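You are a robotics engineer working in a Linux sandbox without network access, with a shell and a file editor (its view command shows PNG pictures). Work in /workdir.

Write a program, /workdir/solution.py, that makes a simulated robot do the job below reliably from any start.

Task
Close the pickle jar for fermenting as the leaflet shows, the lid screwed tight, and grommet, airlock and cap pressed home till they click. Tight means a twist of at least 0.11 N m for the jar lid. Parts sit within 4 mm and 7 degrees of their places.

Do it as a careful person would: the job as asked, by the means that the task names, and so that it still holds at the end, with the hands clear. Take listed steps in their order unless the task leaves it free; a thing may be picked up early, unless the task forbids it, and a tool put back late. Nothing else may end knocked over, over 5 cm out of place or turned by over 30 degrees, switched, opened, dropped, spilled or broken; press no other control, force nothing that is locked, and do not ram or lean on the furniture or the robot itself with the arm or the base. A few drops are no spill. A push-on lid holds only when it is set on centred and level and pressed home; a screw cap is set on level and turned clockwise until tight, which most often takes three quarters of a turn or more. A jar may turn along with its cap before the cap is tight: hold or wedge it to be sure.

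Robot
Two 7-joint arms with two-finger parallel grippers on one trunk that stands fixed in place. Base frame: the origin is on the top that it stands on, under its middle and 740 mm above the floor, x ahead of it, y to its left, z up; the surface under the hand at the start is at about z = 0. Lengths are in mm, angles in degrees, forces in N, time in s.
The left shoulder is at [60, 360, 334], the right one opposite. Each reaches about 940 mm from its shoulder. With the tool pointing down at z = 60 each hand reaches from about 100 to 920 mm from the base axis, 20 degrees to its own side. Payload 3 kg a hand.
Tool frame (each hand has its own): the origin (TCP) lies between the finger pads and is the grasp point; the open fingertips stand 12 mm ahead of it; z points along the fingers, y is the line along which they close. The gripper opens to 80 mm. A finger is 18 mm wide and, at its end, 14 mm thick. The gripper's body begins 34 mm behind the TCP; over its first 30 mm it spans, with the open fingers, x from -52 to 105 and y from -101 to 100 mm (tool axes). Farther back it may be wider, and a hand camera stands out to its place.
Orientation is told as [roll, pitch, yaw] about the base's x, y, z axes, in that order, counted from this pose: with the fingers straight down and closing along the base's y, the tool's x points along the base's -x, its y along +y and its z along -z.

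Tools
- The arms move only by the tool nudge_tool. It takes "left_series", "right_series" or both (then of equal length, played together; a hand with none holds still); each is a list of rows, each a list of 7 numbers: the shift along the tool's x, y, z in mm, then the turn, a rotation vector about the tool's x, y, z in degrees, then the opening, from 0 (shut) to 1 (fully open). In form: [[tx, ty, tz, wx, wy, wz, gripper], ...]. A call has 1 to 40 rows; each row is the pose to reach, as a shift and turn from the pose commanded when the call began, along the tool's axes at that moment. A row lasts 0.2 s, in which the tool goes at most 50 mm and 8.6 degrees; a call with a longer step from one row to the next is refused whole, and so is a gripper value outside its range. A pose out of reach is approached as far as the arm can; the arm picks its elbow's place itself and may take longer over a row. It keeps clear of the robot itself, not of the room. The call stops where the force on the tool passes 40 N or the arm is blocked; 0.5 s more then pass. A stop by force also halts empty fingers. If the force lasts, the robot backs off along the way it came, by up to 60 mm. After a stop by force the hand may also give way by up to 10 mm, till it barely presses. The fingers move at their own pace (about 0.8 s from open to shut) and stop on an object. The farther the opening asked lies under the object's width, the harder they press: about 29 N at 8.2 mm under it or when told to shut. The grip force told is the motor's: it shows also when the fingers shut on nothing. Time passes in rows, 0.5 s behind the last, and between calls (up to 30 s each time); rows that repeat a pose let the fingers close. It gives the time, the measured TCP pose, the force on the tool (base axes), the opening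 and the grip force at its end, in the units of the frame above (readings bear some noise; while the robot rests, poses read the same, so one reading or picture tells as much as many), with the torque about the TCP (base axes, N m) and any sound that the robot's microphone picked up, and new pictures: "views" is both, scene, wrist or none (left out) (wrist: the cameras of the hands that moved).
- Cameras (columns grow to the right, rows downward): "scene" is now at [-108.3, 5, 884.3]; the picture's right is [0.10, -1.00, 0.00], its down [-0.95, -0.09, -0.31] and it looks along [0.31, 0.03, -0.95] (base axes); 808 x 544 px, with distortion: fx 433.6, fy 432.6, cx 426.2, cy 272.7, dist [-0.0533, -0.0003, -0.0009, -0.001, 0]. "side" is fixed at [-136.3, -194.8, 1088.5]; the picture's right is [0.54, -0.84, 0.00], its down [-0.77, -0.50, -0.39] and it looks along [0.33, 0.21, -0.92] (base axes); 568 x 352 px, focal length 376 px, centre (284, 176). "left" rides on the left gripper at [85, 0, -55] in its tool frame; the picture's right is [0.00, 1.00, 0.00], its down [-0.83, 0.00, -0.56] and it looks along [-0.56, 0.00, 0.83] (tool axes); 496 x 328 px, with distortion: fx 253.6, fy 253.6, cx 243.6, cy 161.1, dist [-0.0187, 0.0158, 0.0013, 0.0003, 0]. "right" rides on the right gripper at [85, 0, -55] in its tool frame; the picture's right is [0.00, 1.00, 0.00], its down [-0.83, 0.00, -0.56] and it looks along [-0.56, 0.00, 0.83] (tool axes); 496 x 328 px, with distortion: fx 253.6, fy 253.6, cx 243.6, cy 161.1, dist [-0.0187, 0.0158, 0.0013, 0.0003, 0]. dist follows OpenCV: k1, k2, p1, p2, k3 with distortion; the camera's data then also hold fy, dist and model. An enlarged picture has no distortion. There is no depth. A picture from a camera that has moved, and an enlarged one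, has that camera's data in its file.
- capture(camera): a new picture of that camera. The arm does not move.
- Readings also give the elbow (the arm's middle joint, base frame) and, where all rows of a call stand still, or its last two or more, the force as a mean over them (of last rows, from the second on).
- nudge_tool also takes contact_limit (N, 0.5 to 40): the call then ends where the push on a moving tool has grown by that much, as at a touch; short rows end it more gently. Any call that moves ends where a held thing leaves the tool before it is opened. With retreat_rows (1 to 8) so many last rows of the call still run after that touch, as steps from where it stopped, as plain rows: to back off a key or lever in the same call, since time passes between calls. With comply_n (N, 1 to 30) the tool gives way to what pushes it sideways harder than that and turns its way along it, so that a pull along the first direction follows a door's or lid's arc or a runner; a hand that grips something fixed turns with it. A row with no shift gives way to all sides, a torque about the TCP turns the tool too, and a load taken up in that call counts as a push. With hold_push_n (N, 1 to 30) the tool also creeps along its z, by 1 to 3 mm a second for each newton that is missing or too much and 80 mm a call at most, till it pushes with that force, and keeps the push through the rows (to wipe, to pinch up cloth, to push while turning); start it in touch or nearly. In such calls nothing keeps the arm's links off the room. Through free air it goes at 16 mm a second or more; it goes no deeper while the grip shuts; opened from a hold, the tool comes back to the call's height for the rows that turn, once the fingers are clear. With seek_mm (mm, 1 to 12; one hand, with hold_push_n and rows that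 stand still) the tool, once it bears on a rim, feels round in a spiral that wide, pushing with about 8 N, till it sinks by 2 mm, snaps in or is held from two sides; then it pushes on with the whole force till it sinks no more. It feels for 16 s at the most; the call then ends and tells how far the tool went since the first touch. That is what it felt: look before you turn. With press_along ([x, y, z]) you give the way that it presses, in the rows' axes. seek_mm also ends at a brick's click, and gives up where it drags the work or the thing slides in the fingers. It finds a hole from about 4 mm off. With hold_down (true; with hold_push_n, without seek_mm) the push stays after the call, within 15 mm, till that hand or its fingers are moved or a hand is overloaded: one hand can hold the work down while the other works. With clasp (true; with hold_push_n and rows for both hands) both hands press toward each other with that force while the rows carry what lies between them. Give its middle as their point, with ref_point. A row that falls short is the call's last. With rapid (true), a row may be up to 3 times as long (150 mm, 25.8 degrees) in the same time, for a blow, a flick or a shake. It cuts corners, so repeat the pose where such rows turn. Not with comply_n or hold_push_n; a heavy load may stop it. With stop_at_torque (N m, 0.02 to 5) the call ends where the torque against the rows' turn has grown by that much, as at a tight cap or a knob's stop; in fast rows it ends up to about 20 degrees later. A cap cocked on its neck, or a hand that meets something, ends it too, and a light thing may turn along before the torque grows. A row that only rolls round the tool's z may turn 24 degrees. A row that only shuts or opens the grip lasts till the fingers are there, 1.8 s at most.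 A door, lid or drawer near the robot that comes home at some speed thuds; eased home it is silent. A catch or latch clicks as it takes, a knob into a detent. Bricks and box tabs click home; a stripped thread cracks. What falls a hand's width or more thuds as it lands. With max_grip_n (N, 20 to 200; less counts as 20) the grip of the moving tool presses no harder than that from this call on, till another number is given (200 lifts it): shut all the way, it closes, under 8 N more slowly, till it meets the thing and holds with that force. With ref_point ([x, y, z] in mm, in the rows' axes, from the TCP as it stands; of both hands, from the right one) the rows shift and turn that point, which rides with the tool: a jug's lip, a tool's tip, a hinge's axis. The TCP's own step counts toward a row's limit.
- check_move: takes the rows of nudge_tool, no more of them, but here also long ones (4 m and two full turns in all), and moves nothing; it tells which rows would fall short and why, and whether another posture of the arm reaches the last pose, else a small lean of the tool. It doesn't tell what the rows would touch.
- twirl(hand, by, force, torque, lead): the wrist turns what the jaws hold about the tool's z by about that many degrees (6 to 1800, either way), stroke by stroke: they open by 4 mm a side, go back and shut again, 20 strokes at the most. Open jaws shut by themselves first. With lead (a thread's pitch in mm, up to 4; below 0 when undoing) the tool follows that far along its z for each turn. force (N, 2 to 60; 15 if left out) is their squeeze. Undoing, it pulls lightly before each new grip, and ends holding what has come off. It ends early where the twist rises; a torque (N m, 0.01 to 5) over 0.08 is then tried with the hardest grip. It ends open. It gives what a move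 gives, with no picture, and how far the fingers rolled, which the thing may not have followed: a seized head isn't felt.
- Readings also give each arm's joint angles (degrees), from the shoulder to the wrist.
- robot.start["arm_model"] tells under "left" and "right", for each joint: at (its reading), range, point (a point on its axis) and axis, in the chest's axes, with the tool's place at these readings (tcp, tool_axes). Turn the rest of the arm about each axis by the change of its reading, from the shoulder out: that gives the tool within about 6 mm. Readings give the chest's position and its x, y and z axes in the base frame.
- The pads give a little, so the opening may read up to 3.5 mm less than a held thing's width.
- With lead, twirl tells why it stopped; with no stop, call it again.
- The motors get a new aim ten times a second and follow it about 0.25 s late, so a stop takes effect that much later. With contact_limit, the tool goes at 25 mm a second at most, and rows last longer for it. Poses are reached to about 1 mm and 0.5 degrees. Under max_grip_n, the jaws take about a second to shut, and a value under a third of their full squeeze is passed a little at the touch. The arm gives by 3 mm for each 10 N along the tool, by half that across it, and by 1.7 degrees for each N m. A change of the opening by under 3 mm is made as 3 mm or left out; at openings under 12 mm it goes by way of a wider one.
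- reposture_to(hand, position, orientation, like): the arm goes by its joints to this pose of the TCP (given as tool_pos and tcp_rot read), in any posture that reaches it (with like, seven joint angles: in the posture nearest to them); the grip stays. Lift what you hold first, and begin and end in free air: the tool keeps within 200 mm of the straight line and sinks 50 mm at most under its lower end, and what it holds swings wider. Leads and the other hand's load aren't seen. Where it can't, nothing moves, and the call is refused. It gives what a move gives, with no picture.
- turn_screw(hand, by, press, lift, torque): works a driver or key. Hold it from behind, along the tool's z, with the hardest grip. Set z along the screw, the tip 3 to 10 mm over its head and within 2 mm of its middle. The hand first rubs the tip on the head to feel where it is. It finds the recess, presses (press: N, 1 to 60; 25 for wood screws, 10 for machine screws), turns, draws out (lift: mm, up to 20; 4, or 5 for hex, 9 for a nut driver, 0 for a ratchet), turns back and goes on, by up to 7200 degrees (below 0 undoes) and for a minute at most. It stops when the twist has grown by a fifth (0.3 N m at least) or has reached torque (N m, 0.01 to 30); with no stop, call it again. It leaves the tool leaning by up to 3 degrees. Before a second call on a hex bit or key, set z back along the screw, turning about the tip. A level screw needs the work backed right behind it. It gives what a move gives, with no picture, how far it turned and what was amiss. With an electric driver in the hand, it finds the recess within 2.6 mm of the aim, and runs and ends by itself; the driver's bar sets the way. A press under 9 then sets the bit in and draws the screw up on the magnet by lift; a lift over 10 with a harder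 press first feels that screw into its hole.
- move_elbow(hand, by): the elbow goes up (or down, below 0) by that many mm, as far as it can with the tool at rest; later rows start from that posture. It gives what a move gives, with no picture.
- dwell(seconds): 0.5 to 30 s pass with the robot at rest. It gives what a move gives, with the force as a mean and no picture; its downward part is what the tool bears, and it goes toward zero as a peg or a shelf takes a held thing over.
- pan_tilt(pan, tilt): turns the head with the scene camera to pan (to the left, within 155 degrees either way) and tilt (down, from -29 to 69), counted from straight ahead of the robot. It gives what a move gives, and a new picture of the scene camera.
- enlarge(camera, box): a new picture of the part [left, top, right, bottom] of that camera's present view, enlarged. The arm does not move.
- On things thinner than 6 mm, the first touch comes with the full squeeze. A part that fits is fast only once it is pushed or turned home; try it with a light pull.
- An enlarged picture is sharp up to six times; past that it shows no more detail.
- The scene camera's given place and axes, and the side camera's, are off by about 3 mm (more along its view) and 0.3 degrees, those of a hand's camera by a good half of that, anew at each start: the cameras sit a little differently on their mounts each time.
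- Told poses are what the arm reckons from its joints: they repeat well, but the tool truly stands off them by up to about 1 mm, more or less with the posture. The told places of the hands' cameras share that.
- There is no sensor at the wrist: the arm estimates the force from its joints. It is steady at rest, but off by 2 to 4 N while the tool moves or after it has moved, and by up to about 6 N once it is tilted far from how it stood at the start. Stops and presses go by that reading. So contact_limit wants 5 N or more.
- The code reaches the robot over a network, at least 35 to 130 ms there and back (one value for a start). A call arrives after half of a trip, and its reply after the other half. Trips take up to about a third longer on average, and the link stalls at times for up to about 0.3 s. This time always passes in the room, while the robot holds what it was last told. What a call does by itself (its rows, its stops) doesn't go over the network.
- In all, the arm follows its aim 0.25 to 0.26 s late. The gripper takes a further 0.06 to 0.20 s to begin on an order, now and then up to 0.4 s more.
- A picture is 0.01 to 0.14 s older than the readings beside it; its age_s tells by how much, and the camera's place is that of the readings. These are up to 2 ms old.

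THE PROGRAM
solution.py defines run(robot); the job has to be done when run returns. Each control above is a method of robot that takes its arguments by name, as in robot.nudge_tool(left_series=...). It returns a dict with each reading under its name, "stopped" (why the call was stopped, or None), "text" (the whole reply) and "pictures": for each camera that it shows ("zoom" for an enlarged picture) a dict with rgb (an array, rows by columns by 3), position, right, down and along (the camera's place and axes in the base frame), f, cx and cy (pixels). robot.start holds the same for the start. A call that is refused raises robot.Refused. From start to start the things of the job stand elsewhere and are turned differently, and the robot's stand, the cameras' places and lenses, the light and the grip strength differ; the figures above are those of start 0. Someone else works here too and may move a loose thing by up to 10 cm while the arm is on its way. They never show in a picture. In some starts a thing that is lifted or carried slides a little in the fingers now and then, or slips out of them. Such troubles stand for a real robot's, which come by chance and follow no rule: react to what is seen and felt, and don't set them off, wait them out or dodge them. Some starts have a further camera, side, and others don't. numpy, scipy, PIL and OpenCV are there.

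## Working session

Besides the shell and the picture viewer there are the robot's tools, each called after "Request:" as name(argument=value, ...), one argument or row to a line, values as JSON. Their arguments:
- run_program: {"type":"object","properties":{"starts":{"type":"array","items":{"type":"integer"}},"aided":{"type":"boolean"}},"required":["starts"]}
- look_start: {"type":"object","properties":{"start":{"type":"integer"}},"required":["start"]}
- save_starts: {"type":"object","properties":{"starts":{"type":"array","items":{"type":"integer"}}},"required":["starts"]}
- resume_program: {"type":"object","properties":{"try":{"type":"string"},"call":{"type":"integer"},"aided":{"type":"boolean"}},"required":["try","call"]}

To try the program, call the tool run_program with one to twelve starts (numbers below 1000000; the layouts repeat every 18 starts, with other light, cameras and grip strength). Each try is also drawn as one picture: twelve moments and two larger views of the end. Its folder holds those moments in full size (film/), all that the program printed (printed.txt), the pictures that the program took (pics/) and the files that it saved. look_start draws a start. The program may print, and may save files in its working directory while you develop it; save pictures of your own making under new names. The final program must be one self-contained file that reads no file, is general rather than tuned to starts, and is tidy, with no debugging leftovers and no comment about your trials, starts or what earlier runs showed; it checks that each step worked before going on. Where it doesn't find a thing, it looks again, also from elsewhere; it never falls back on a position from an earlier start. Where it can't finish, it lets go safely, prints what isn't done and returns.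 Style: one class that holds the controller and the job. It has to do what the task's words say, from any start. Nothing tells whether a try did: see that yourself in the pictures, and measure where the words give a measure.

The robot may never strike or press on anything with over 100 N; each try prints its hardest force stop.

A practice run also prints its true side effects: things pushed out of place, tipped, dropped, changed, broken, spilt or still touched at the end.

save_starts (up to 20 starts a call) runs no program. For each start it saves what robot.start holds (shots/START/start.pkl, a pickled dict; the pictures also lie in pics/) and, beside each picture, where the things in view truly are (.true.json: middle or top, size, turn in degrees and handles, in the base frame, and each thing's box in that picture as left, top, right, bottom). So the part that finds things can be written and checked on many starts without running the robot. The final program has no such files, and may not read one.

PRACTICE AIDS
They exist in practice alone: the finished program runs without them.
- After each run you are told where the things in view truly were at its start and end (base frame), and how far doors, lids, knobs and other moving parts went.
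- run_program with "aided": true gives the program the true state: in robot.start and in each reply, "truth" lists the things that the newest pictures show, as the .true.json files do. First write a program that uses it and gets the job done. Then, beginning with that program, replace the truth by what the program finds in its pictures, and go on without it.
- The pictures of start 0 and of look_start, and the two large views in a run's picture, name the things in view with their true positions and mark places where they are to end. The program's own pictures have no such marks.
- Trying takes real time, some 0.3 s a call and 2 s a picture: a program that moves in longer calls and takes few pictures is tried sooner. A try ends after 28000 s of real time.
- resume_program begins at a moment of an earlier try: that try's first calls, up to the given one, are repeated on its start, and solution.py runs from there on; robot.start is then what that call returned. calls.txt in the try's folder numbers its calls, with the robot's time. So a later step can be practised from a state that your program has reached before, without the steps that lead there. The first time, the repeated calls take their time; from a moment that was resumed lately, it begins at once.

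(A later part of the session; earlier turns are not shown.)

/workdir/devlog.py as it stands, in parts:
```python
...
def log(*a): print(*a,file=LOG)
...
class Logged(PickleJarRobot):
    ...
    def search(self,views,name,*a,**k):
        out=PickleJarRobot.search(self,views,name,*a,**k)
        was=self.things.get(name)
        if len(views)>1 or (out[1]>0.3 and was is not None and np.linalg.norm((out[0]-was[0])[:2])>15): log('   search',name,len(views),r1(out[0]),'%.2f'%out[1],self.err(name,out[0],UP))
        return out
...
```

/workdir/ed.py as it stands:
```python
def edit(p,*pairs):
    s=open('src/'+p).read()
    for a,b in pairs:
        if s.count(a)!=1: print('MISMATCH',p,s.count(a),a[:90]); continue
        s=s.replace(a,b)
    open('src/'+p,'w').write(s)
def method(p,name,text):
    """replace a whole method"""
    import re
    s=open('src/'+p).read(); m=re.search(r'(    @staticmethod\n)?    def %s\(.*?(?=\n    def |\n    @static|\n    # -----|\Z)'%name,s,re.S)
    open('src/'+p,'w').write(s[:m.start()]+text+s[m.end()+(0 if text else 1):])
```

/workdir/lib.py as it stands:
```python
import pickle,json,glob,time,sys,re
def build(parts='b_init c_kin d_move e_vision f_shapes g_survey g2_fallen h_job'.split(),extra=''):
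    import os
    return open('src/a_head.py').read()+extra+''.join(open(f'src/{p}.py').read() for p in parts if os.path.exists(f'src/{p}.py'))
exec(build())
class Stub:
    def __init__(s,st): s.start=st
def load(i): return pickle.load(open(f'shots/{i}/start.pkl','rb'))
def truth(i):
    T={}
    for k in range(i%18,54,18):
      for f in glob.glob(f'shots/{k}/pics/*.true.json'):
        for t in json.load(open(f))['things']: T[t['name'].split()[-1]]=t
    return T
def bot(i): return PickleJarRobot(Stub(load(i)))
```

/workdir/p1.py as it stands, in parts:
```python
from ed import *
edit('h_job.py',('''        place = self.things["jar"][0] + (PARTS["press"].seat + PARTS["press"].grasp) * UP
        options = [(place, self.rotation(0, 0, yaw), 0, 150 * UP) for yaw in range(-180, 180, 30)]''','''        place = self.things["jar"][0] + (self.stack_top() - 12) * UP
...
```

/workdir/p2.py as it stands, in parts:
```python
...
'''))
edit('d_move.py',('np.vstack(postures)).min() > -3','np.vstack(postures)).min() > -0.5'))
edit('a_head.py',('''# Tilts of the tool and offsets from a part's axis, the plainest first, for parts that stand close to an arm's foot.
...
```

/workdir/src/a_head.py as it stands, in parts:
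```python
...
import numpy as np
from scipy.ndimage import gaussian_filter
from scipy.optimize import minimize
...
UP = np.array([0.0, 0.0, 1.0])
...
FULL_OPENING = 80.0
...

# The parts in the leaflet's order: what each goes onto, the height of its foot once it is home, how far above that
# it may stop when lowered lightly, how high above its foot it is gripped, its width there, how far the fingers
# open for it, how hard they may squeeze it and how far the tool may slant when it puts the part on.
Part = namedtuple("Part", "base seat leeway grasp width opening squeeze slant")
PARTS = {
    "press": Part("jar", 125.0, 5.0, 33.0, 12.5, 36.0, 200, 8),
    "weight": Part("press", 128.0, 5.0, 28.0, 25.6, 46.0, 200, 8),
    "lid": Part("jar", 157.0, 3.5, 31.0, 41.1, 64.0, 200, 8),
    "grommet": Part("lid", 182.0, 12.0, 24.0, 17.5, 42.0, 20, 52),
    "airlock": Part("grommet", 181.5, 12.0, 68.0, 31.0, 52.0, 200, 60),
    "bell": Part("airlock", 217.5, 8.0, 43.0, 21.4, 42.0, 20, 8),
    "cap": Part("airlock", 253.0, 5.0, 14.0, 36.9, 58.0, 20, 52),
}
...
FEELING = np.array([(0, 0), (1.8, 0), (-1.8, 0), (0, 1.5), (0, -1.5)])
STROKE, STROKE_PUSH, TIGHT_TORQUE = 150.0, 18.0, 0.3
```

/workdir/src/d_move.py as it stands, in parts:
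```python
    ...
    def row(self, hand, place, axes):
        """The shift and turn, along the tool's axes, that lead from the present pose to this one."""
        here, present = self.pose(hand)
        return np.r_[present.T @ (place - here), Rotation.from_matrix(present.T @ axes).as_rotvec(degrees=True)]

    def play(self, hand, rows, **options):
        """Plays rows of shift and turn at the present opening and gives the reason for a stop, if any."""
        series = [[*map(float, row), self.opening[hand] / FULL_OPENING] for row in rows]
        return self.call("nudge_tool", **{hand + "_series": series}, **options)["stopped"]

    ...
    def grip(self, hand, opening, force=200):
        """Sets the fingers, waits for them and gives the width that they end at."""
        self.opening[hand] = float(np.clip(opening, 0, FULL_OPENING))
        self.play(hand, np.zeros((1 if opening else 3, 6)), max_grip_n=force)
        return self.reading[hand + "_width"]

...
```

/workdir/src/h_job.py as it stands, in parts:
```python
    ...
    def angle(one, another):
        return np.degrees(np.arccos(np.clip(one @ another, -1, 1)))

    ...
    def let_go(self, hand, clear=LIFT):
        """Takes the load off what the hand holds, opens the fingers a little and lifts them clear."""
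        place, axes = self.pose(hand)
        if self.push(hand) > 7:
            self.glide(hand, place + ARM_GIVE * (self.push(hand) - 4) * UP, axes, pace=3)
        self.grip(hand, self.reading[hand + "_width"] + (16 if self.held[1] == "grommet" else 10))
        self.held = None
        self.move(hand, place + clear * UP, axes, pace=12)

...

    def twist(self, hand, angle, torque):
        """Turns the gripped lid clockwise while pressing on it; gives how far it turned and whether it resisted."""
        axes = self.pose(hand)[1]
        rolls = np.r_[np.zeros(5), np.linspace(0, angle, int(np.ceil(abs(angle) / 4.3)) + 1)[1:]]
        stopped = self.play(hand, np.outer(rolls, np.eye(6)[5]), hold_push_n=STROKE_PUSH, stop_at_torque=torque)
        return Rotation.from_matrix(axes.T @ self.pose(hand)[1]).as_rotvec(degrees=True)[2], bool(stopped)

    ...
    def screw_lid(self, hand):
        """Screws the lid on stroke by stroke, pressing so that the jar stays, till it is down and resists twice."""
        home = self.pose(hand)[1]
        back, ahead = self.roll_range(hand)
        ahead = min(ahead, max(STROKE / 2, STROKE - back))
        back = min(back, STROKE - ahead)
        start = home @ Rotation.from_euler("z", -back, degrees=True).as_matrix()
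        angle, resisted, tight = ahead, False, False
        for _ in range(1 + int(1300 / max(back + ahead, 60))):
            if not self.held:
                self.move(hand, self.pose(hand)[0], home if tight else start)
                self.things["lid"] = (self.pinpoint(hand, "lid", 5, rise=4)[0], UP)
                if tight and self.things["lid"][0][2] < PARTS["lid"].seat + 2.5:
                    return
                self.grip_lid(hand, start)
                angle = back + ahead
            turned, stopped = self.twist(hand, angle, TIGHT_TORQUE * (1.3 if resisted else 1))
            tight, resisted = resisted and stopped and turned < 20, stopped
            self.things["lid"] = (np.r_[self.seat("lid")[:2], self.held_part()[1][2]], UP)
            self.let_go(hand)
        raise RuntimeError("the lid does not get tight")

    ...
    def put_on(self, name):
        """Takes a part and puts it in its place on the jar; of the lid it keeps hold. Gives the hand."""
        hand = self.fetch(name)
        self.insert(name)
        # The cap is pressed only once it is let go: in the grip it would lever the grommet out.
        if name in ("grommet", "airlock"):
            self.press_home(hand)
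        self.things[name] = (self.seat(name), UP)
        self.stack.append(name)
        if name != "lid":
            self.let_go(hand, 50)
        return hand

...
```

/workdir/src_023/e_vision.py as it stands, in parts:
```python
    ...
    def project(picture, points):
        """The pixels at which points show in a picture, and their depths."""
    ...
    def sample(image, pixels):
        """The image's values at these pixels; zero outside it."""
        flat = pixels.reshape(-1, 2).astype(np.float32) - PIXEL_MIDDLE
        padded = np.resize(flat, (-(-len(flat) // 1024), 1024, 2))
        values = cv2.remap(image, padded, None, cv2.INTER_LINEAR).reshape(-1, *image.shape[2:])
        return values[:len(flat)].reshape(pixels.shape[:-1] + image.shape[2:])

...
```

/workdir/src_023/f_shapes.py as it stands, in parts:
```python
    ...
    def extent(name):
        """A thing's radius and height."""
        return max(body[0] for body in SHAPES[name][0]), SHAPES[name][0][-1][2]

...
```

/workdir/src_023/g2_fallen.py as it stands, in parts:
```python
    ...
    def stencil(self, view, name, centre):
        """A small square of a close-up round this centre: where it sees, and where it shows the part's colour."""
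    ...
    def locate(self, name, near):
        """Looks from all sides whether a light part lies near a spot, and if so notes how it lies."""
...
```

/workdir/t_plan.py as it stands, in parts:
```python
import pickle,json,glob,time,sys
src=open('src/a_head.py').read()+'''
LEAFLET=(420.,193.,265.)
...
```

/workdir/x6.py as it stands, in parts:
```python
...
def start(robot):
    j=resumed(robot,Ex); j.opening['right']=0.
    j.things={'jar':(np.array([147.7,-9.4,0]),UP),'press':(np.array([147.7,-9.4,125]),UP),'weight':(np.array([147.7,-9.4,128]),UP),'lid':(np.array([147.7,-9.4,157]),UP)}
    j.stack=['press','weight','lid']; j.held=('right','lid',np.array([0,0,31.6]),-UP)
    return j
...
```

```bash
cd /workdir && for r in 021_start57 021_start53; do awk '/== insert weight/,/== mount lid/' runs/$r/log.txt | cut -c1-150 | sed 's/, /,/g' | tail -n 13; done
```

```text
   FIT024 jar [139.7,48.2,0.0] moved [0.2,-0.2,0.0] lean 0.0 q 0.44 err [-0.3,0.2,0.0] tilt 0
 111.2 nudge l [139.8,47.7,227.9] [-0.2,-0.9,134.5] F [1.2,-1.4,-1.5] Mz 0.01 w 25.0 40.3  {'contact_limit': 8} 
   FIT025 press [140.2,49.0,125.0] moved [0.5,0.8,-0.0] lean 0.0 q 0.50 err [0.2,0.0,0.0] tilt 0
 113.0 nudge l [140.8,48.1,213.0] [-0.1,-0.8,134.5] F [1.1,-0.1,-3.4] Mz -0.01 w 25.0 40.3  {'contact_limit': 8} 
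   FIT026 press [140.4,49.0,125.0] moved [0.2,-0.1,0.0] lean 0.0 q 0.41 err [0.4,-0.0,0.0] tilt 0
   FIT027 weight [140.3,48.6,184.3] moved [-0.1,0.1,-0.2] lean 0.3 q 0.45 err [0.3,0.7,-0.2] tilt 1
 114.7 nudge l [141.0,48.7,201.6] [0.3,-1.2,134.5] F [0.0,-1.5,-2.1] Mz -0.18 w 25.0 40.0  {'contact_limit': 8} 
 120.5 nudge l [141.4,48.8,156.5] [0.2,-1.1,134.5] F [-1.9,-1.3,-1.5] Mz 0.04 w 25.0 40.5  {'contact_limit': 6.0} [": the force on the tool chan
 121.5 nudge l [140.6,48.3,157.0] [0.2,-1.0,134.5] F [-4.1,-1.9,-1.5] Mz 0.03 w 33.7 0.0  {'max_grip_n': 200} 
 123.3 nudge l [142.0,49.2,206.6] [0.2,-1.1,134.5] F [-1.2,-0.5,-3.0] Mz -0.17 w 34.9 0.0   
== inspect left weight
   FIT028 weight [142.9,51.6,127.2] moved [2.5,2.6,-0.8] lean 0.0 q 0.46 err [-0.1,0.6,-0.3] tilt 0
== mount lid
 159.3 nudge l [178.0,1.4,228.9] [-0.1,-1.2,-120.0] F [0.4,-0.3,1.4] Mz 0.0 w 25.4 40.1  {'contact_limit': 8} 
   FIT032 press [178.5,0.4,125.0] moved [0.8,-0.5,-0.0] lean 0.0 q 0.46 err [-0.5,0.4,0.0] tilt 0
 161.0 nudge l [179.7,0.4,212.6] [-0.1,-1.2,-120.0] F [-0.8,-0.3,1.0] Mz 0.01 w 25.4 40.0  {'contact_limit': 8} 
 161.7 nudge l [178.5,1.1,212.5] [0.0,-1.2,-120.0] F [-0.3,-0.7,0.8] Mz -0.03 w 25.4 39.8  {'contact_limit': 8} 
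   FIT033 press [178.6,0.2,125.0] moved [0.1,-0.2,0.0] lean 0.0 q 0.42 err [-0.4,0.2,0.0] tilt 0
   FIT034 weight [178.0,0.2,183.7] moved [-0.1,-0.2,-0.2] lean 0.3 q 0.52 err [-1.1,-0.9,-0.8] tilt 1
 163.2 nudge l [179.3,1.3,201.9] [0.0,-1.2,-120.0] F [-0.8,-0.8,1.5] Mz 0.08 w 25.4 40.3  {'contact_limit': 8} 
 169.2 nudge l [179.7,0.7,156.3] [0.0,-1.1,-120.0] F [0.9,-0.6,2.9] Mz -0.08 w 25.4 40.1  {'contact_limit': 6.0} [": the force on the tool chang
 170.4 nudge l [178.0,1.7,156.5] [0.1,-1.0,-120.1] F [-3.0,0.7,3.4] Mz -0.14 w 32.2 0.0  {'max_grip_n': 200} 
 172.2 nudge l [181.5,0.5,205.9] [0.0,-1.1,-120.0] F [-0.6,0.4,0.9] Mz -0.04 w 35.6 0.0   
== inspect left weight
   FIT035 weight [181.0,-0.2,127.8] moved [2.4,-0.4,-0.2] lean 0.0 q 0.47 err [-0.0,-0.2,0.3] tilt 0
== mount lid
```

```bash
cd /workdir && cp -r src src_034 && python3 - <<'E'
from ed import *
method('d_move.py','grip','''    def grip(self, hand, opening, force=FULL_SQUEEZE):
        """Sets the fingers and waits for them; they shut gently, so as to jolt nothing, and only then squeeze."""
        self.opening[hand] = float(np.clip(opening, 0, FULL_OPENING))
        self.play(hand, np.zeros((1 if opening else 3, 6)), max_grip_n=LIGHT_SQUEEZE)
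        if not opening and force > LIGHT_SQUEEZE:
            self.play(hand, np.zeros((2, 6)), max_grip_n=force)
''')
edit('h_job.py',
('''        self.grip(hand, self.reading[hand + "_width"] + (16 if self.held[1] == "grommet" else 10))
''','''        self.grip(hand, self.reading[hand + "_width"] + PARTS[self.held[1]].release)
'''),
('''    def twist(self, hand, angle, torque):''','''    def twist(self, hand, angle, effort):'''),
('''        stopped = self.play(hand, np.outer(rolls, np.eye(6)[5]), hold_push_n=STROKE_PUSH, stop_at_torque=torque)
''','''        stopped = self.play(hand, np.outer(rolls, np.eye(6)[5]), comply_n=SIDE_PUSH,
                            hold_push_n=effort * STROKE_PUSH, stop_at_torque=effort * TIGHT_TORQUE)
'''),
('self.twist(hand, angle, TIGHT_TORQUE * (1.3 if resisted else 1))','self.twist(hand, angle, 1.3 if resisted else 1)'),
('''        # The cap is pressed only once it is let go: in the grip it would lever the grommet out.
        if name in ("grommet", "airlock"):
''','''        # Grommet and cap are pressed only once they are let go: snapping home in the grip, they would jerk the jar.
        if name == "airlock":
'''))
edit('a_head.py',
('''# The parts in the leaflet's order: what each goes onto, the height of its foot once it is home, how far above that
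# it may stop when lowered lightly, how high above its foot it is gripped, its width there, how far the fingers
# open for it, how hard they may squeeze it and how far the tool may slant when it puts the part on.
Part = namedtuple("Part", "base seat leeway grasp width opening squeeze slant")
''','''LIGHT_SQUEEZE, FULL_SQUEEZE = 20, 200
# The parts in the leaflet's order: what each goes onto, the height of its foot once it is home, how far above that
# it may stop when lowered lightly, how high above its foot it is gripped, its width there, how far the fingers
# open to take it and by how much to release it, how hard they may squeeze it and how far the tool may slant.
Part = namedtuple("Part", "base seat leeway grasp width opening release squeeze slant")
'''),
('12.5, 36.0, 200, 8','12.5, 36.0, 10.0, FULL_SQUEEZE, 8'),('25.6, 46.0, 200, 8','25.6, 46.0, 6.0, FULL_SQUEEZE, 8'),
('41.1, 64.0, 200, 8','41.1, 64.0, 10.0, FULL_SQUEEZE, 8'),('17.5, 42.0, 20, 52','17.5, 42.0, 16.0, LIGHT_SQUEEZE, 52'),
('31.0, 52.0, 200, 60','31.0, 52.0, 10.0, FULL_SQUEEZE, 60'),('21.4, 42.0, 20, 8','21.4, 42.0, 10.0, LIGHT_SQUEEZE, 8'),
('36.9, 58.0, 20, 52','36.9, 58.0, 10.0, LIGHT_SQUEEZE, 52'),
('STROKE, STROKE_PUSH, TIGHT_TORQUE = 150.0, 18.0, 0.3','STROKE, STROKE_PUSH, SIDE_PUSH, TIGHT_TORQUE = 150.0, 18.0, 2.5, 0.3'))
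E
grep -n "self.grip(" src/*.py | cut -c1-150; for s in 44 26 20 64 25; do echo "-- $s"; grep "^!!" runs/034_start$s/log.txt | grep -v "!! mount" | cut -c1-150; done
```

```text
src/g2_fallen.py:20:                self.grip(hand, FULL_OPENING)
src/h_job.py:57:            self.grip(hand, PARTS[name].opening)
src/h_job.py:85:        self.grip(hand, 0, PARTS[name].squeeze)
src/h_job.py:136:        self.grip(hand, self.reading[hand + "_width"] + PARTS[self.held[1]].release)
src/h_job.py:275:        self.grip(hand, 0)
src/h_job.py:327:        self.grip(plan["hand"], PARTS[name].opening)
src/h_job.py:338:        self.grip(hand, 14 * (name == "airlock"))
src/h_job.py:344:        self.grip(hand, PARTS[name].opening)
src/h_job.py:354:        self.grip(hand, 0, PARTS[name].squeeze)
src/h_job.py:362:        self.grip(hand, PARTS["cap"].opening)
src/h_job.py:420:                self.grip(hand, self.reading[hand + "_width"] + 20)
-- 44
!! insert RuntimeError('the left hand does not get where it should (stopped in row 4 (left hand): the held thing left the tool; the commanded pose is 
!! insert RuntimeError('the cap stops 12 mm above its place')
!! insert RuntimeError('the cap stops 12 mm above its place')
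!! pick_up RuntimeError('the cap does not stand where it was seen')
!! pick_up RuntimeError('the cap does not stand where it was seen')
-- 26
!! pick_up RuntimeError('the lid does not stand where it was seen')
-- 20
!! set_down RuntimeError('the right hand does not get where it should (stopped in row 1 (right hand): the held thing left the tool; the commanded pose
-- 64
!! set_down RuntimeError("the right hand does not get where it should (stopped in row 13 (right hand): the force on the tool changed by as much as was
!! survey RuntimeError('the right arm was stopped on its way: stopped (right hand): the held thing left the tool; the commanded pose is now the measur
!! recover RuntimeError('the right arm was stopped on its way: stopped (right hand): the held thing left the tool; the commanded pose is now the measu
-- 25
!! insert RuntimeError('the left hand does not get where it should (stopped in row 2 (left hand): the held thing left the tool; the commanded pose is 
!! insert RuntimeError('the left hand does not get where it should (stopped in row 2 (left hand): the held thing left the tool; the commanded pose is 
!! pick_up RuntimeError('the airlock does not sit in the left hand as it should')
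!! survey RuntimeError('the left arm was stopped on its way: stopped (left hand): the held thing left the tool; the commanded pose is now the measured
!! recover RuntimeError('the left arm was stopped on its way: stopped (left hand): the held thing left the tool; the commanded pose is now the measure
!! set_down RuntimeError('the right hand does not get where it should (stopped in row 6 (right hand): the held thing left the tool; the commanded pose
```

```bash
cd /workdir && awk '/== mount cap/{f=1} f' runs/034_start44/log.txt | grep -v "nudge\|repos\|plan (" | cut -c1-170 | sed 's/, /,/g' | head -70
```

```text
== mount cap
== pick_up cap
   FIT085 cap [342.4,567.4,0.0] moved [-0.1,-2.6,0.0] lean 0.0 q 0.70 err [0.4,-0.6,-0.5] tilt 0
   FIT086 cap [342.3,567.3,0.0] moved [-0.1,-0.1,0.0] lean 0.0 q 0.64 err [0.3,-0.7,-0.5] tilt 0
   FIT087 cap [342.4,567.0,26.1] moved [-0.3,0.1,0.1] lean 2.2 q 0.53 err [-0.3,-0.1,0.6] tilt 0
== insert cap
!! insert RuntimeError('the left hand does not get where it should (stopped in row 4 (left hand): the held thing left the tool; the commanded pose is now the measured one
!! mount RuntimeError('the left hand does not get where it should (stopped in row 4 (left hand): the held thing left the tool; the commanded pose is now the measured one)
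== recover cap
== survey
   search lid 4 [404.3,230.4,157.0] 0.48 err [-0.7,2.4,0.0] tilt 0
   search cap 4 [475.0,515.0,0.0] 0.63 err [2.0,5.0,-0.5] tilt 180
   search cap 4 [477.5,515.0,0.0] 0.53 err [4.5,5.0,-0.5] tilt 180
   search cap 4 [477.5,515.0,0.0] 0.40 err [4.5,5.0,-0.5] tilt 180
   search cap 4 [477.5,507.5,0.0] 0.31 err [4.5,-2.5,-0.5] tilt 180
   SIL096 cap 4 views [472.5,510.0,7.0] [473.4,509.8,-7.1] tilt 135 q 0.69
   END [-0.4,0.6,-0.7] -0.28
   END [0.4,-0.6,0.7] -0.07
   LOCATE cap True [475.0,515.0,12.0] tilt 45 err [0.4,-0.2,-11.1] tilt 180
== mount cap
== pick_up cap
   FIT099 cap [470.1,511.7,-8.7] moved [-0.6,-1.9,0.0] lean 45.3 q 0.47 err [-0.2,-2.1,-11.1] tilt 180
   FIT100 cap [473.2,512.6,-8.7] moved [3.1,0.9,0.0] lean 45.3 q 0.35 err [2.8,-1.2,-11.1] tilt 180
   FIT101 cap [474.2,508.0,11.8] moved [3.1,-4.4,-5.0] lean 24.5 q 0.40 err [2.8,-4.2,-14.3] tilt 180
== set_down
   FIT103 cap [423.2,-1.8,61.0] moved [2.3,-2.3,-6.8] lean 18.8 q 0.70 err [7.8,-8.3,-17.8] tilt 155
   SLANT 34 lean 0
   SIL108 cap 4 views [415.6,7.8,6.5] [414.6,6.9,4.2] tilt 45 q 0.69
   END [0.5,-0.5,0.7] -0.22
   END [-0.5,0.5,-0.7] -0.28
   LOCATE cap True [420.6,0.3,6.5] tilt 45 err [-0.4,-0.1,0.2] tilt 180
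== pick_up cap
   FIT111 cap [412.3,10.1,2.6] moved [0.8,-0.2,0.0] lean 45.0 q 0.50 err [0.4,-0.3,0.2] tilt 180
   FIT112 cap [412.9,9.5,2.6] moved [0.6,-0.6,0.0] lean 45.0 q 0.39 err [1.0,-0.9,0.2] tilt 180
   FIT113 cap [415.1,6.8,26.6] moved [3.1,-3.3,-2.3] lean 11.2 q 0.47 err [0.9,-1.1,0.0] tilt 180
== insert cap
   FIT115 cap [404.1,229.7,292.6] moved [-0.2,0.2,0.4] lean 0.2 q 0.49 err [1.1,-0.3,1.1] tilt 169
   FIT116 lid [405.7,227.3,157.0] moved [1.4,-3.1,0.0] lean 0.0 q 0.59 err [0.7,-0.7,0.0] tilt 0
   SLANT 34 lean 0
   FIT117 lid [405.9,227.2,157.0] moved [0.1,-0.1,0.0] lean 0.0 q 0.54 err [0.9,-0.8,0.0] tilt 0
   SLANT 34 lean 0
   FIT118 lid [406.1,227.2,157.0] moved [0.3,-0.1,0.0] lean 0.0 q 0.52 err [1.1,-0.8,0.0] tilt 0
   FIT119 cap [405.9,227.3,278.0] moved [-0.5,0.5,0.9] lean 0.2 q 0.53 err [-0.1,0.3,1.5] tilt 169
   SLANT 34 lean 0
   SLANT 34 lean 0
   SLANT 34 lean 0
   SLANT 34 lean 0
   SLANT 34 lean 0
   SLANT 34 lean 0
   SLANT 34 lean 0
   SLANT 34 lean 0
   SLANT 34 lean 0
   SLANT 34 lean 0
!! insert RuntimeError('the cap stops 12 mm above its place')
!! mount RuntimeError('the cap stops 12 mm above its place')
== recover cap
== survey
   search lid 4 [405.1,230.2,157.0] 0.47 err [0.1,2.2,0.0] tilt 0
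   search lid 7 [404.1,229.2,157.0] 0.55 err [-0.9,1.2,0.0] tilt 0
== mount cap
== insert cap
   FIT128 cap [404.2,229.0,291.3] moved [0.4,-0.1,0.2] lean 0.1 q 0.52 err [0.2,-0.0,0.8] tilt 177
   FIT129 lid [405.8,227.6,157.0] moved [1.7,-1.6,0.0] lean 0.0 q 0.59 err [0.8,-0.4,0.0] tilt 0
   SLANT 34 lean 0
   FIT130 lid [406.5,227.4,157.0] moved [0.7,-0.1,0.0] lean 0.0 q 0.53 err [1.5,-0.6,0.0] tilt 0
   SLANT 34 lean 0
   FIT131 lid [406.4,227.7,157.0] moved [-0.1,0.3,0.0] lean 0.0 q 0.52 err [1.4,-0.3,0.0] tilt 0
   FIT132 cap [406.3,227.5,277.8] moved [0.2,-0.1,0.3] lean 0.5 q 0.55 err [0.4,0.5,1.3] tilt 178
   SLANT 34 lean 0
   SLANT 34 lean 0
```

```bash
cd /workdir && cat src/g2_fallen.py
```

```text
    # ------------------------------------------------------------------ finding a fallen part

    @staticmethod
    def floor(point):
        """The height of what a fallen part rests on if its bulk is at this point: the block or the table."""
        return BLOCK_HEIGHT * (point[2] > BLOCK_HEIGHT + 1)

    def look_round(self, name, spot):
        """Slanting close-ups of a spot from all sides that a hand can get to."""
        views, mount = [], self.mounts["right"]
        for side in range(0, 360, 90):
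            turns = [(self.rotation(0, tilt, side + yaw), abs(tilt + 18) + abs(yaw) / 3)
                     for tilt in (-18, -5, 15) for yaw in range(-30, 31, 15)]
            options = [(spot - axes @ (mount["position"] + distance * mount["along"]), axes, cost + distance / 4, 0 * UP)
                       for axes, cost in turns for distance in (190, 330)]
            plan = self.approach(self.plan(HANDS, options, FULL_OPENING))
            if plan:
                hand = plan["hand"]
                self.grip(hand, FULL_OPENING)
                self.descend(hand, plan["place"], plan["axes"])
                views += [self.view(self.zoom(hand, [spot], 45 + TUMBLERS[name][0]), view["wood"])
                          for view in self.look([hand])]
        return views

    def densest(self, views, name, near):
        """The middle of the largest lump near a spot that has a part's colour in all the views that see it."""
        points = near + self.lattice((50, 50, 50), 2.5)
        seen, own = np.moveaxis([self.layer(view, name, points[None], 0)[0, :, :2] for view in views], -1, 0)
        lump = (seen.sum(axis=0) >= 2) & (own >= 0.5 * seen).all(axis=0) & (points[:, 2] > 0)
        return points[gaussian_filter(lump.reshape(41, 41, 41) * 1.0, self.extent(name)[0] / 4).argmax()]

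    def stencil(self, view, name, centre):
        """A small square of a close-up round this centre: where it sees, and where it shows the part's colour."""
        middle, depth = self.project(view, centre)
        gain = 56 * depth / view["f"] / (np.hypot(self.extent(name)[0], TUMBLERS[name][0]) + 8)
        pixels = middle + (np.dstack(np.mgrid[-64:64, -64:64][::-1]) + PIXEL_MIDDLE) / gain
        seen = np.float32(self.sample(view["cover"], pixels) > 0.9 * UNCOVERED)
        own = seen * np.clip(2.5 * self.likeness(self.sample(view["colour"], pixels), name) - 0.5, 0, 1)
        patches = cv2.connectedComponents(np.uint8(own > 0))[1]
        own *= np.isin(patches, patches[52:76, 52:76])
        cx, cy = ([view["cx"], view["cy"]] - middle) * gain + 64
        return dict(view, f=view["f"] * gain, fy=view["f"] * gain, cx=cx, cy=cy, seen=seen, own=own)

    def overlap(self, stencils, name, centre, axis, floor):
        """How well, from 0 to 1, a part's silhouette covers the patches of its colour in the stencils."""
        bodies = self.surface(name, centre - TUMBLERS[name][0] * axis, axis).reshape(len(SHAPES[name][0]), -1, 3)
        bodies[..., 2] = np.maximum(bodies[..., 2], floor - 1)
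        shared, joined = 0, 1
        for stencil in stencils:
            mask = np.zeros_like(stencil["seen"])
            for pixels in self.project(stencil, bodies)[0]:
                cv2.fillConvexPoly(mask, cv2.convexHull(np.int32(16 * (pixels - PIXEL_MIDDLE))), 1, shift=4)
            shared += (mask * stencil["own"]).sum()
            joined += np.maximum(mask * stencil["seen"], stencil["own"]).sum()
        return shared / joined

    def fit_silhouette(self, views, name, centre):
        """The centre and axis at which a part best covers its colour in the views, and how well it does."""
        stencils, floor, fits = [self.stencil(view, name, centre) for view in views], self.floor(centre), []
        guesses = Rotation.random(200, 0).apply(UP)
        for guess in sorted(guesses, key=lambda axis: -self.overlap(stencils, name, centre, axis, floor)):
            if len(fits) < 16 and all(guess @ fit[3] < 0.8 for fit in fits):
                swings = np.linalg.svd(guess[None])[2][1:] / 15

                def pose(values):
                    return centre + values[:3], self.unit(guess + values[3:] @ swings)

                best = minimize(lambda values: -self.overlap(stencils, name, *pose(values), floor), np.zeros(5),
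                                method="Nelder-Mead",
                                options=dict(initial_simplex=3 * np.eye(6)[:, 1:], xatol=0.15, fatol=1e-3))
                fits.append((*pose(best.x), -best.fun, guess))
        return max(fits, key=lambda fit: fit[2])[:3]

    def end_light(self, views, name, centre, outward):
        """How much brighter than its side one end of a hollow part looks; its mouth looks darker."""
        radius, height = self.extent(name)
        across = np.linalg.svd(outward[None])[2][1:]
        disc = centre + height / 2 * outward + self.lattice((0.7, 0.7), 0.1) @ across * (radius - 3)
        lights = []
        for view in views:
            toward = self.unit(view["position"] - centre)
            if toward @ outward > 0.3 and self.in_sight(view, disc).all():
                around = Rotation.from_rotvec(np.outer(np.linspace(-0.9, 0.9, 15), outward))
                side = centre + radius * around.apply(self.unit(across @ toward) @ across)
                end_red, side_red = (self.sample(view["colour"], self.project(view, points)[0]) @ [1, 0, 1]
                                     for points in (disc, side))
                lights.append(np.percentile(end_red, 25) - np.median(side_red))
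        return np.mean(lights) if lights else MOUTH_SHADE * (1 + 2.5 * np.hypot(*outward[:2]))

    def locate(self, name, near):
        """Looks from all sides whether a light part lies near a spot, and if so notes how it lies."""
        views = self.covered(self.look_round(name, near), self.things.keys() - {name, "block"})
        if len(views) < 2:
            return False
        centre, axis, quality = self.fit_silhouette(views, name, self.densest(views, name, near))
        if abs(axis[2]) > np.cos(np.radians(22)):
            axis = np.sign(axis[2]) * UP
        if name in HOLLOW:
            axis = max((axis, -axis), key=lambda head: self.end_light(views, name, centre, head))
        place = centre - TUMBLERS[name][0] * axis
        if not self.floor(centre):
            place[2] -= np.clip(self.surface(name, place, axis)[:, 2].min() - 0.5, -3, 3)
            place[2] *= axis[2] < 1
        if quality > OVERLAPS:
            self.things[name] = (place, axis)
        return quality > OVERLAPS

    def find_stray(self, name):
        """Tries the likeliest spots of the survey for a light part that may have fallen, and tells if it is there."""
        views = self.covered(self.views, self.things.keys() - {name, "block"} | set(self.stack))
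        taken = self.lattice((100, 70, 30), 10) + [-30, 0, 30]
        for _ in range(3):
            for view in views:
                self.cover(view, taken)
            finds = [(*self.search(views, name, heights=[height]), height) for height in (12, 24, 36, 66)]
            place, score, height = max(finds, key=lambda find: find[1])
            if score > SIGHTED / 3 and self.locate(name, np.r_[place[:2], height]):
                return True
            taken = self.lattice((30, 30, 10), 10) + np.r_[place[:2], height]
        return False
```

```bash
cd /workdir && ls runs/034_start44/round* && cat t_loc.py | head -40; sed -n '/def view/,/def search(/p' src/g_survey.py
```

```text
runs/034_start44/round096_cap.pkl
runs/034_start44/round108_cap.pkl
runs/034_start44/round149_cap.pkl
runs/034_start44/round153_cap.pkl
runs/034_start44/round176_cap.pkl
runs/034_start44/round180_cap.pkl
from t_drop import *
def one(f):
    j,ds,V=data(f); n=ds[0]['name']; t=ds[-1]['truth'][n]; c=np.array(t['centre']); t0=time.time()
    Z=[]
    for v,d in zip(V,ds): j.reading=v['reading']; Z.append(j.view(d['picture'],v['wood']))
    fs=j.fit_silhouette; Q=[0]
    def g(*a): o=fs(*a); Q[0]=o[2]; return o
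    j.fit_silhouette=g
    j.look_round=lambda *a:Z; j.things={k:v for k,v in ds[0]['things'].items() if k not in(n,'grommet')}; j.leaflet=None
    ok=j.locate(n,c+[10,-8,6])
    print(f[14:16],n,len(Z),'true',t['tilt'],*(('got %.0f'%j.angle(j.things[n][1],UP),np.round(j.things[n][0]+j.things[n][1]*j.extent(n)[1]/2-c,1)) if ok else ['NOT FOUND']),'q %.2f'%Q[0],flush=True)
if __name__=='__main__': Pool(2).map(one,sorted(glob.glob('runs/020_*/drop_*_0.pkl')),1)
    def view(self, picture, wood=None):
        """Adds to a picture the depth at which the robot shows in it and its colours relative to the table's wood."""
        balls = [self.mast] + [np.c_[self.bulk(hand, self.joints(hand))[0], self.balls[:, 3]] for hand in HANDS]
        for hand in HANDS:
            place, axes = self.pose(hand)
            fingers = self.finger_balls(self.reading[hand + "_width"])
            balls.append(np.c_[place + fingers[:, :3] @ axes.T, fingers[:, 3] + 4])
        balls = np.vstack(balls)
        pixels, depths = self.project(picture, balls[:, :3])
        slant = np.linalg.norm(balls[:, :3] - picture["position"], axis=1) / np.maximum(depths, 1)
        cover = np.full(picture["rgb"].shape[:2], UNCOVERED, np.float32)
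        for i in np.argsort(-depths):
            if depths[i] > 1.5 * balls[i, 3] + 40 and slant[i] < 1.8:
                radius = (balls[i, 3] + 2) * picture["f"] / depths[i] * np.sqrt(slant[i])
                cv2.circle(cover, tuple(pixels[i].astype(int).tolist()), int(radius) + 1, float(depths[i]), -1)
        red, green, blue = np.moveaxis(np.log(picture["rgb"].astype(np.float32) + 6), -1, 0)
        view = dict(picture, cover=cover, colour=np.dstack([red - green, blue - green, green]))
        if wood is None:
            table = self.ground(TABLE_MIDDLE, (280, 520), 15)
            colours = self.sample(view["colour"], self.project(view, table)[0])
            woody = self.in_sight(view, table) & (np.abs(colours[..., :2] - WOOD) < WOOD_SPREAD).all(axis=-1)
            if woody.sum() < 60:
                return None
            wood = np.median(colours[woody], axis=0)
        return dict(view, colour=view["colour"] - wood, wood=wood)

    def in_sight(self, view, points):
        """Which points lie in the picture and are not hidden by the robot."""
        pixels, depths = self.project(view, points)
        return (depths > 50) & (self.sample(view["cover"], pixels) > depths)

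    def cover(self, view, points):
        """Marks the part of a view that a convex thing with these points on it takes up."""
        pixels, depths = self.project(view, points)
        near = depths > 0.55 * np.linalg.norm(points - view["position"], axis=1)
        if near.sum() > 2:
            cv2.fillConvexPoly(view["cover"], cv2.convexHull(pixels[near].astype(np.int32)), 0)

    def cover_thing(self, view, name, place, axis):
        self.cover(view, self.surface(name, place, axis, 3))

    def cover_leaflet(self, view):
        if self.leaflet is not None:
            x, y, heading = self.leaflet
            along, across = self.lattice((1, 1), 0.0625).T
            faces = np.c_[along / 2, across / 2, 1 - np.abs(across)] * LEAFLET
            self.cover(view, Rotation.from_euler("z", heading, degrees=True).apply(faces) + [x, y, 0])

    @staticmethod
    def likeness(colours, name):
        """How surely, from 0 to 1, each colour is that of the named thing rather than of wood or anything else."""
        own, wood = (np.exp(-0.5 * (((colours - mean) / spread) ** 2).sum(-1))
                     for mean, spread in (COLOURS[name], COLOURS["wood"]))
        return (own / (own + (name != "wood") * wood + 0.05)).astype(np.float32)

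    def layer(self, view, name, ground, height):
        """On a level grid at this height: where the view sees, and where it sees the thing's colour and wood."""
        points = ground + height * UP
        seen = self.in_sight(view, points).astype(np.float32)
        colours = self.sample(view["colour"], self.project(view, points)[0])
        own = np.max([self.likeness(colours, part) for part in [name] + self.stack * (name == "jar")], axis=0)
        return np.dstack([seen, seen * own, seen * self.likeness(colours, "wood")])

    @staticmethod
    def ground(middle, spans, step):
        """A grid of points on the table."""
        x, y = (centre + np.arange(-span, span + 1, step) for centre, span in zip(middle, spans))
        return np.dstack(np.meshgrid(x, y, [0.0], indexing="ij")).reshape(len(x), len(y), 3)

    @staticmethod
    def average(image, mask):
        return cv2.filter2D(image, -1, (mask / mask.sum()).astype(np.float32), borderType=cv2.BORDER_CONSTANT)

    def search(self, views, name, middle=TABLE_MIDDLE, spans=TABLE_SPANS, heights=()):
```

```bash
cd /workdir && cat > t_round.py <<'E'
from lib import *
import cv2
def stencils(f):
    d=pickle.load(open(f,'rb')); i=int(re.search(r'start(\d+)',f).group(1)); j=bot(i%18)
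    V=[]
    for v in d['views']:
        r,g,b=np.moveaxis(np.log(v['rgb'].astype(np.float32)+6),-1,0)
        V.append(dict(v,colour=np.dstack([r-g,b-g,g])-v['wood']))
    j.things=d['things']; j.leaflet=d['leaflet']; j.look_round=lambda *a:V
    return j,d,V
if __name__=='__main__':
    rows=[]
    for f in sys.argv[1:]:
        j,d,V=stencils(f); n=d['name']; c=np.array(d['truth'][n]['centre'],float); row=[]
        for v in V:
            s=j.stencil(v,n,c); mid,depth=j.project(v,c); gain=s['f']/v['f']
            px=mid+(np.dstack(np.mgrid[-64:64,-64:64][::-1])+.5)/gain
            row+=[j.sample(v['rgb'],px),np.uint8(np.dstack([s['own']*255,s['own']*255,s['seen']*90]))]
        row+=[row[0]*0]*(8-len(row)); rows.append(np.hstack(row))
    cv2.imwrite('v/a.png',cv2.resize(np.vstack(rows),None,fx=1.4,fy=1.4)[...,::-1])
E
python3 t_round.py runs/034_start44/round096_cap.pkl runs/034_start44/round108_cap.pkl runs/034_start44/round149_cap.pkl && echo ok
```

```text
ok
```

View /workdir/v/a.png

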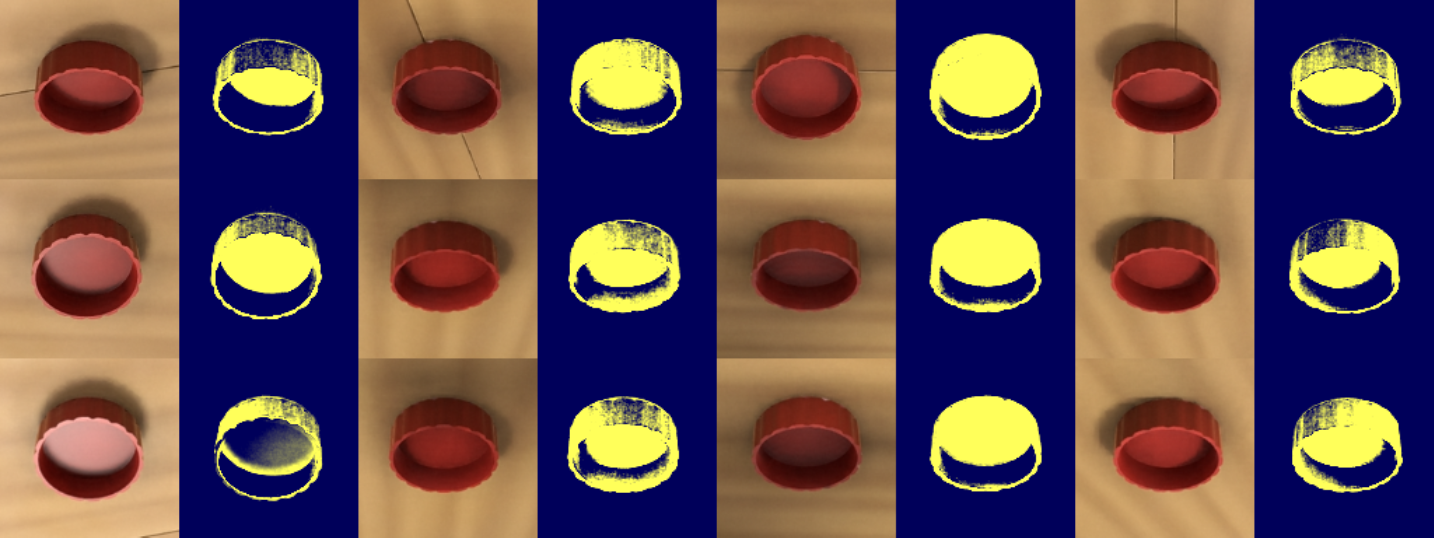

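```bash
cd /workdir && cat > t_loc2.py <<'E'
from t_round import *
from multiprocessing import Pool
def one(f):
    j,d,V=stencils(f); n=d['name']; t=d['truth'][n]; c=np.array(t['centre'])
    fs=j.fit_silhouette; Q=[0]
    def g(*a): o=fs(*a); Q[0]=o[2]; return o
    j.fit_silhouette=g
    ok=j.locate(n,d['spot']); near=np.linalg.norm((c-d['spot'])[:2])<45
    if not near: return '%s %s FAR %s q%.2f'%(f[5:16],n,ok,Q[0])
    if not ok: return '%s %s true %d MISSED q%.2f'%(f[5:16],n,t['tilt'],Q[0])
    a=j.angle(j.things[n][1],UP); e=np.linalg.norm(j.things[n][0]+j.things[n][1]*j.extent(n)[1]/2-c)
    return '%s %s true %d got %.0f e%.1f q%.2f %s'%(f[5:16],n,t['tilt'],a,e,Q[0],'BAD' if abs(a-t['tilt'])>12 or e>4 else '')
if __name__=='__main__':
    R=Pool(4).map(one,sorted(glob.glob('runs/*/round*.pkl')),1); open(sys.argv[1],'w').write('\n'.join(R)+'\n')
E
nproc; ls runs/*/round*.pkl | wc -l; time python3 t_loc2.py v/loc_a.txt
python3 - <<'E'
from ed import *
edit('g2_fallen.py',('''        own *= np.isin(patches, patches[52:76, 52:76])
''','''        own *= np.isin(patches, patches[52:76, 52:76])
        # Shade and gloss leave holes in the patch.
        own = np.maximum(own, seen * binary_fill_holes(binary_closing(own > 0.3, iterations=2)))
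'''))
edit('a_head.py',('import gaussian_filter','import binary_closing, binary_fill_holes, gaussian_filter'))
E
python3 t_loc2.py v/loc_b.txt; paste -d'|' v/loc_a.txt <(cut -d' ' -f3- v/loc_b.txt) | cut -c1-3,10-
```

```text
2
104
02152 grommet true 0 got 0 e1.8 q0.91 |true 0 got 0 e1.7 q0.95 
02152 airlock true 90 got 90 e0.8 q0.91 |true 90 got 90 e0.8 q0.91 
02152 airlock true 90 got 90 e1.0 q0.91 |true 90 got 90 e1.0 q0.92 
02152 bell true 0 got 0 e1.7 q0.95 |true 0 got 0 e1.6 q0.95 
02153 grommet true 180 got 180 e1.4 q0.91 |true 180 got 180 e1.4 q0.94 
02153 grommet true 59 got 63 e1.0 q0.91 |true 59 got 56 e1.1 q0.92 
02153 grommet true 90 got 90 e2.2 q0.91 |true 90 got 91 e2.1 q0.93 
02153 grommet true 90 got 89 e2.0 q0.91 |true 90 got 90 e2.0 q0.93 
02153 grommet true 90 got 91 e1.4 q0.90 |true 90 got 89 e1.2 q0.91 
02153 grommet true 90 got 90 e1.2 q0.91 |true 90 got 89 e1.2 q0.92 
02153 grommet true 0 got 0 e1.7 q0.89 |true 0 got 0 e1.6 q0.94 
02153 airlock true 0 got 0 e1.1 q0.85 |true 0 got 0 e1.0 q0.83 
02153 bell true 90 got 90 e2.3 q0.89 |true 90 got 89 e2.4 q0.93 
02154 grommet true 180 got 180 e0.5 q0.92 |true 180 got 180 e0.6 q0.96 
02154 grommet true 59 got 58 e0.8 q0.90 |true 59 got 59 e0.7 q0.93 
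02154 grommet true 59 got 58 e1.5 q0.89 |true 59 got 58 e1.5 q0.91 
02154 airlock true 90 got 90 e0.8 q0.91 |true 90 got 90 e0.6 q0.92 
02154 bell true 0 got 0 e1.7 q0.94 |true 0 got 0 e1.7 q0.94 
02155 grommet true 71 got 72 e0.9 q0.93 |true 71 got 73 e1.0 q0.95 
02155 airlock true 90 got 89 e0.9 q0.90 |true 90 got 90 e0.8 q0.91 
02155 airlock FAR False q0.00|FAR False q0.00
02155 airlock true 90 got 91 e1.2 q0.90 |true 90 got 90 e0.6 q0.91 
02156 grommet true 0 got 0 e0.7 q0.91 |true 0 got 0 e0.8 q0.95 
02156 airlock true 90 got 90 e0.6 q0.90 |true 90 got 90 e0.8 q0.91 
02156 bell true 0 got 0 e1.5 q0.96 |true 0 got 0 e1.5 q0.98 
02156 bell true 0 got 0 e1.3 q0.97 |true 0 got 0 e1.4 q0.98 
02156 bell true 0 got 0 e1.5 q0.96 |true 0 got 0 e1.6 q0.97 
02157 grommet true 0 got 0 e0.9 q0.88 |true 0 got 0 e0.9 q0.92 
02157 airlock true 0 got 0 e0.9 q0.83 |true 0 got 0 e1.1 q0.87 
02157 bell true 0 got 0 e1.4 q0.93 |true 0 got 0 e1.4 q0.93 
02158 grommet true 0 got 0 e0.8 q0.91 |true 0 got 0 e0.8 q0.94 
02158 airlock true 90 got 89 e0.8 q0.88 |true 90 got 92 e2.1 q0.89 
02158 airlock true 90 got 90 e0.8 q0.87 |true 90 got 89 e0.8 q0.88 
02158 bell true 0 MISSED q0.00|true 0 MISSED q0.00
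02158 bell true 0 MISSED q0.00|true 0 MISSED q0.00
02158 bell true 0 MISSED q0.00|true 0 MISSED q0.00
02158 bell true 0 MISSED q0.00|true 0 MISSED q0.00
02159 grommet true 59 got 57 e1.0 q0.89 |true 59 got 56 e1.1 q0.90 
02159 airlock true 90 MISSED q0.00|true 90 MISSED q0.00
02159 airlock FAR False q0.00|FAR False q0.00
02159 airlock FAR False q0.00|FAR False q0.00
02159 airlock FAR False q0.00|FAR False q0.00
02159 airlock true 90 MISSED q0.00|true 90 MISSED q0.00
02159 airlock FAR False q0.00|FAR False q0.00
02159 airlock FAR False q0.00|FAR False q0.00
02159 airlock FAR False q0.00|FAR False q0.00
02159 airlock true 90 MISSED q0.00|true 90 MISSED q0.00
02159 airlock FAR False q0.00|FAR False q0.00
02159 airlock FAR False q0.00|FAR False q0.00
02159 airlock true 90 MISSED q0.00|true 90 MISSED q0.00
02160 grommet true 59 got 61 e0.7 q0.88 |true 59 got 61 e0.6 q0.91 
02160 airlock true 90 got 91 e1.0 q0.91 |true 90 got 90 e0.8 q0.92 
02160 airlock true 90 got 91 e1.3 q0.90 |true 90 got 91 e1.2 q0.91 
02160 bell true 0 got 0 e1.4 q0.95 |true 0 got 0 e1.4 q0.95 
02161 grommet true 0 got 0 e2.2 q0.91 |true 0 got 0 e2.2 q0.94 
02161 airlock true 90 got 90 e1.6 q0.89 |true 90 got 90 e1.5 q0.90 
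02161 bell true 0 got 0 e1.3 q0.96 |true 0 got 0 e1.3 q0.96 
02161 bell true 0 got 0 e1.3 q0.97 |true 0 got 0 e1.3 q0.98 
02162 grommet true 90 got 89 e0.9 q0.90 |true 90 got 89 e0.9 q0.92 
02162 grommet FAR False q0.00|FAR False q0.00
02162 grommet FAR False q0.00|FAR False q0.00
02163 grommet true 29 got 29 e1.0 q0.91 |true 29 got 29 e1.0 q0.96 
02163 airlock true 0 got 0 e1.4 q0.89 |true 0 got 0 e1.3 q0.90 
02163 bell true 0 got 0 e1.5 q0.95 |true 0 got 0 e1.5 q0.96 
02220 bell true 0 got 0 e1.4 q0.96 |true 0 got 0 e1.4 q0.96 
02220 cap true 0 got 0 e0.7 q0.97 |true 0 got 0 e0.7 q0.98 
02220 cap true 0 got 0 e0.6 q0.98 |true 0 got 0 e0.7 q0.98 
02222 airlock true 90 MISSED q0.00|true 90 MISSED q0.00
02222 airlock true 90 got 91 e1.4 q0.90 |true 90 got 90 e1.2 q0.91 
02222 airlock true 90 MISSED q0.00|true 90 MISSED q0.00
02222 airlock true 90 got 91 e1.3 q0.91 |true 90 got 93 e2.4 q0.91 
02222 airlock true 90 MISSED q0.00|true 90 MISSED q0.00
02222 airlock true 90 got 91 e1.8 q0.91 |true 90 got 93 e2.4 q0.91 
02222 airlock true 90 MISSED q0.00|true 90 MISSED q0.00
02222 airlock FAR False q0.00|FAR False q0.00
02222 airlock true 90 got 91 e1.2 q0.90 |true 90 got 91 e1.2 q0.91 
02223 grommet true 0 got 0 e1.0 q0.91 |true 0 got 0 e1.0 q0.95 
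02225 bell true 0 got 0 e1.3 q0.95 |true 0 got 0 e1.3 q0.94 
02225 cap true 0 got 0 e0.8 q0.97 |true 0 got 0 e0.7 q0.98 
02230 bell true 0 MISSED q0.61|true 0 MISSED q0.60
02230 bell true 0 got 0 e1.6 q0.93 |true 0 got 0 e1.5 q0.95 
02234 bell true 0 got 0 e1.5 q0.96 |true 0 got 0 e1.5 q0.96 
02240 bell true 0 got 0 e1.3 q0.95 |true 0 got 0 e1.3 q0.94 
03420 bell true 0 got 0 e1.3 q0.96 |true 0 got 0 e1.3 q0.96 
03423 grommet true 0 got 0 e0.9 q0.91 |true 0 got 0 e0.8 q0.96 
03423 bell true 0 got 0 e1.3 q0.96 |true 0 got 0 e1.3 q0.96 
03423 cap true 0 got 0 e0.6 q0.94 |true 0 got 0 e0.6 q0.98 
03425 airlock true 90 got 92 e2.5 q0.91 |true 90 got 92 e2.3 q0.92 
03425 airlock true 90 got 90 e1.2 q0.91 |true 90 got 91 e1.3 q0.91 
03425 airlock true 90 got 90 e1.0 q0.91 |true 90 got 91 e1.1 q0.92 
03425 airlock true 90 got 90 e0.9 q0.89 |true 90 got 90 e0.8 q0.90 
03425 bell true 90 got 89 e2.7 q0.87 |true 90 got 89 e2.2 q0.91 
03425 bell true 0 got 0 e1.3 q0.94 |true 0 got 0 e1.3 q0.95 
03441 grommet true 0 got 0 e1.0 q0.92 |true 0 got 0 e1.0 q0.95 
03441 bell true 0 got 0 e1.3 q0.95 |true 0 got 0 e1.4 q0.96 
03441 cap true 0 got 0 e0.7 q0.96 |true 0 got 0 e0.7 q0.97 
03444 cap true 180 got 45 e11.1 q0.69 BAD|true 180 got 180 e0.4 q0.97 
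03444 cap true 180 got 45 e0.5 q0.69 BAD|true 180 got 180 e0.5 q0.95 
03444 cap true 180 MISSED q0.65|true 180 got 180 e1.1 q0.98 
03444 cap FAR True q0.75|FAR True q0.76
03444 cap true 180 MISSED q0.61|true 180 got 180 e1.2 q0.93 
03444 cap FAR True q0.75|FAR True q0.76
03464 bell true 0 got 0 e2.7 q0.67 |true 0 got 0 e2.7 q0.66 
03466 bell true 0 got 0 e1.3 q0.96 |true 0 got 0 e1.3 q0.96 
real	1m8.616s
user	2m12.380s
sys	0m2.382s
```

```bash
cd /workdir && grep "LOCATE" runs/034_start44/log.txt | cut -c1-120; ls runs/034_start64/round* runs/022_start30/round*; sed -i "s/c=np.array(d\['truth'\]\[n\]\['centre'\],float); row=\[\]/c=np.array(d['truth'][n]['centre'],float); row=[]; c=c if np.linalg.norm((c-d['spot'])[:2])<45 else j.densest(V,n,d['spot'])/" t_round.py; python3 t_round.py runs/034_start44/round153_cap.pkl $(ls runs/034_start64/round*|head -1) $(ls runs/022_start30/round*|head -1) && echo ok
```

```text
   LOCATE cap True [475.0, 515.0, 12.0] tilt 45 err [0.4, -0.2, -11.1] tilt 180
   LOCATE cap True [420.6, 0.3, 6.5] tilt 45 err [-0.4, -0.1, 0.2] tilt 180
   LOCATE cap False [420.0, 5.0, 12.0] [419.0, 1.0, 7.0] 180
   LOCATE cap True [355.0, -680.0, 24.0] tilt 0 err [-66.9, -687.8, -0.5] tilt 180
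   LOCATE cap False [420.0, 2.5, 12.0] [419.0, 1.0, 7.0] 180
   LOCATE cap True [355.0, -680.0, 24.0] tilt 23 err [-66.8, -687.4, 13.1] tilt 180
runs/022_start30/round089_bell.pkl
runs/022_start30/round098_bell.pkl
runs/034_start64/round097_bell.pkl
ok
```

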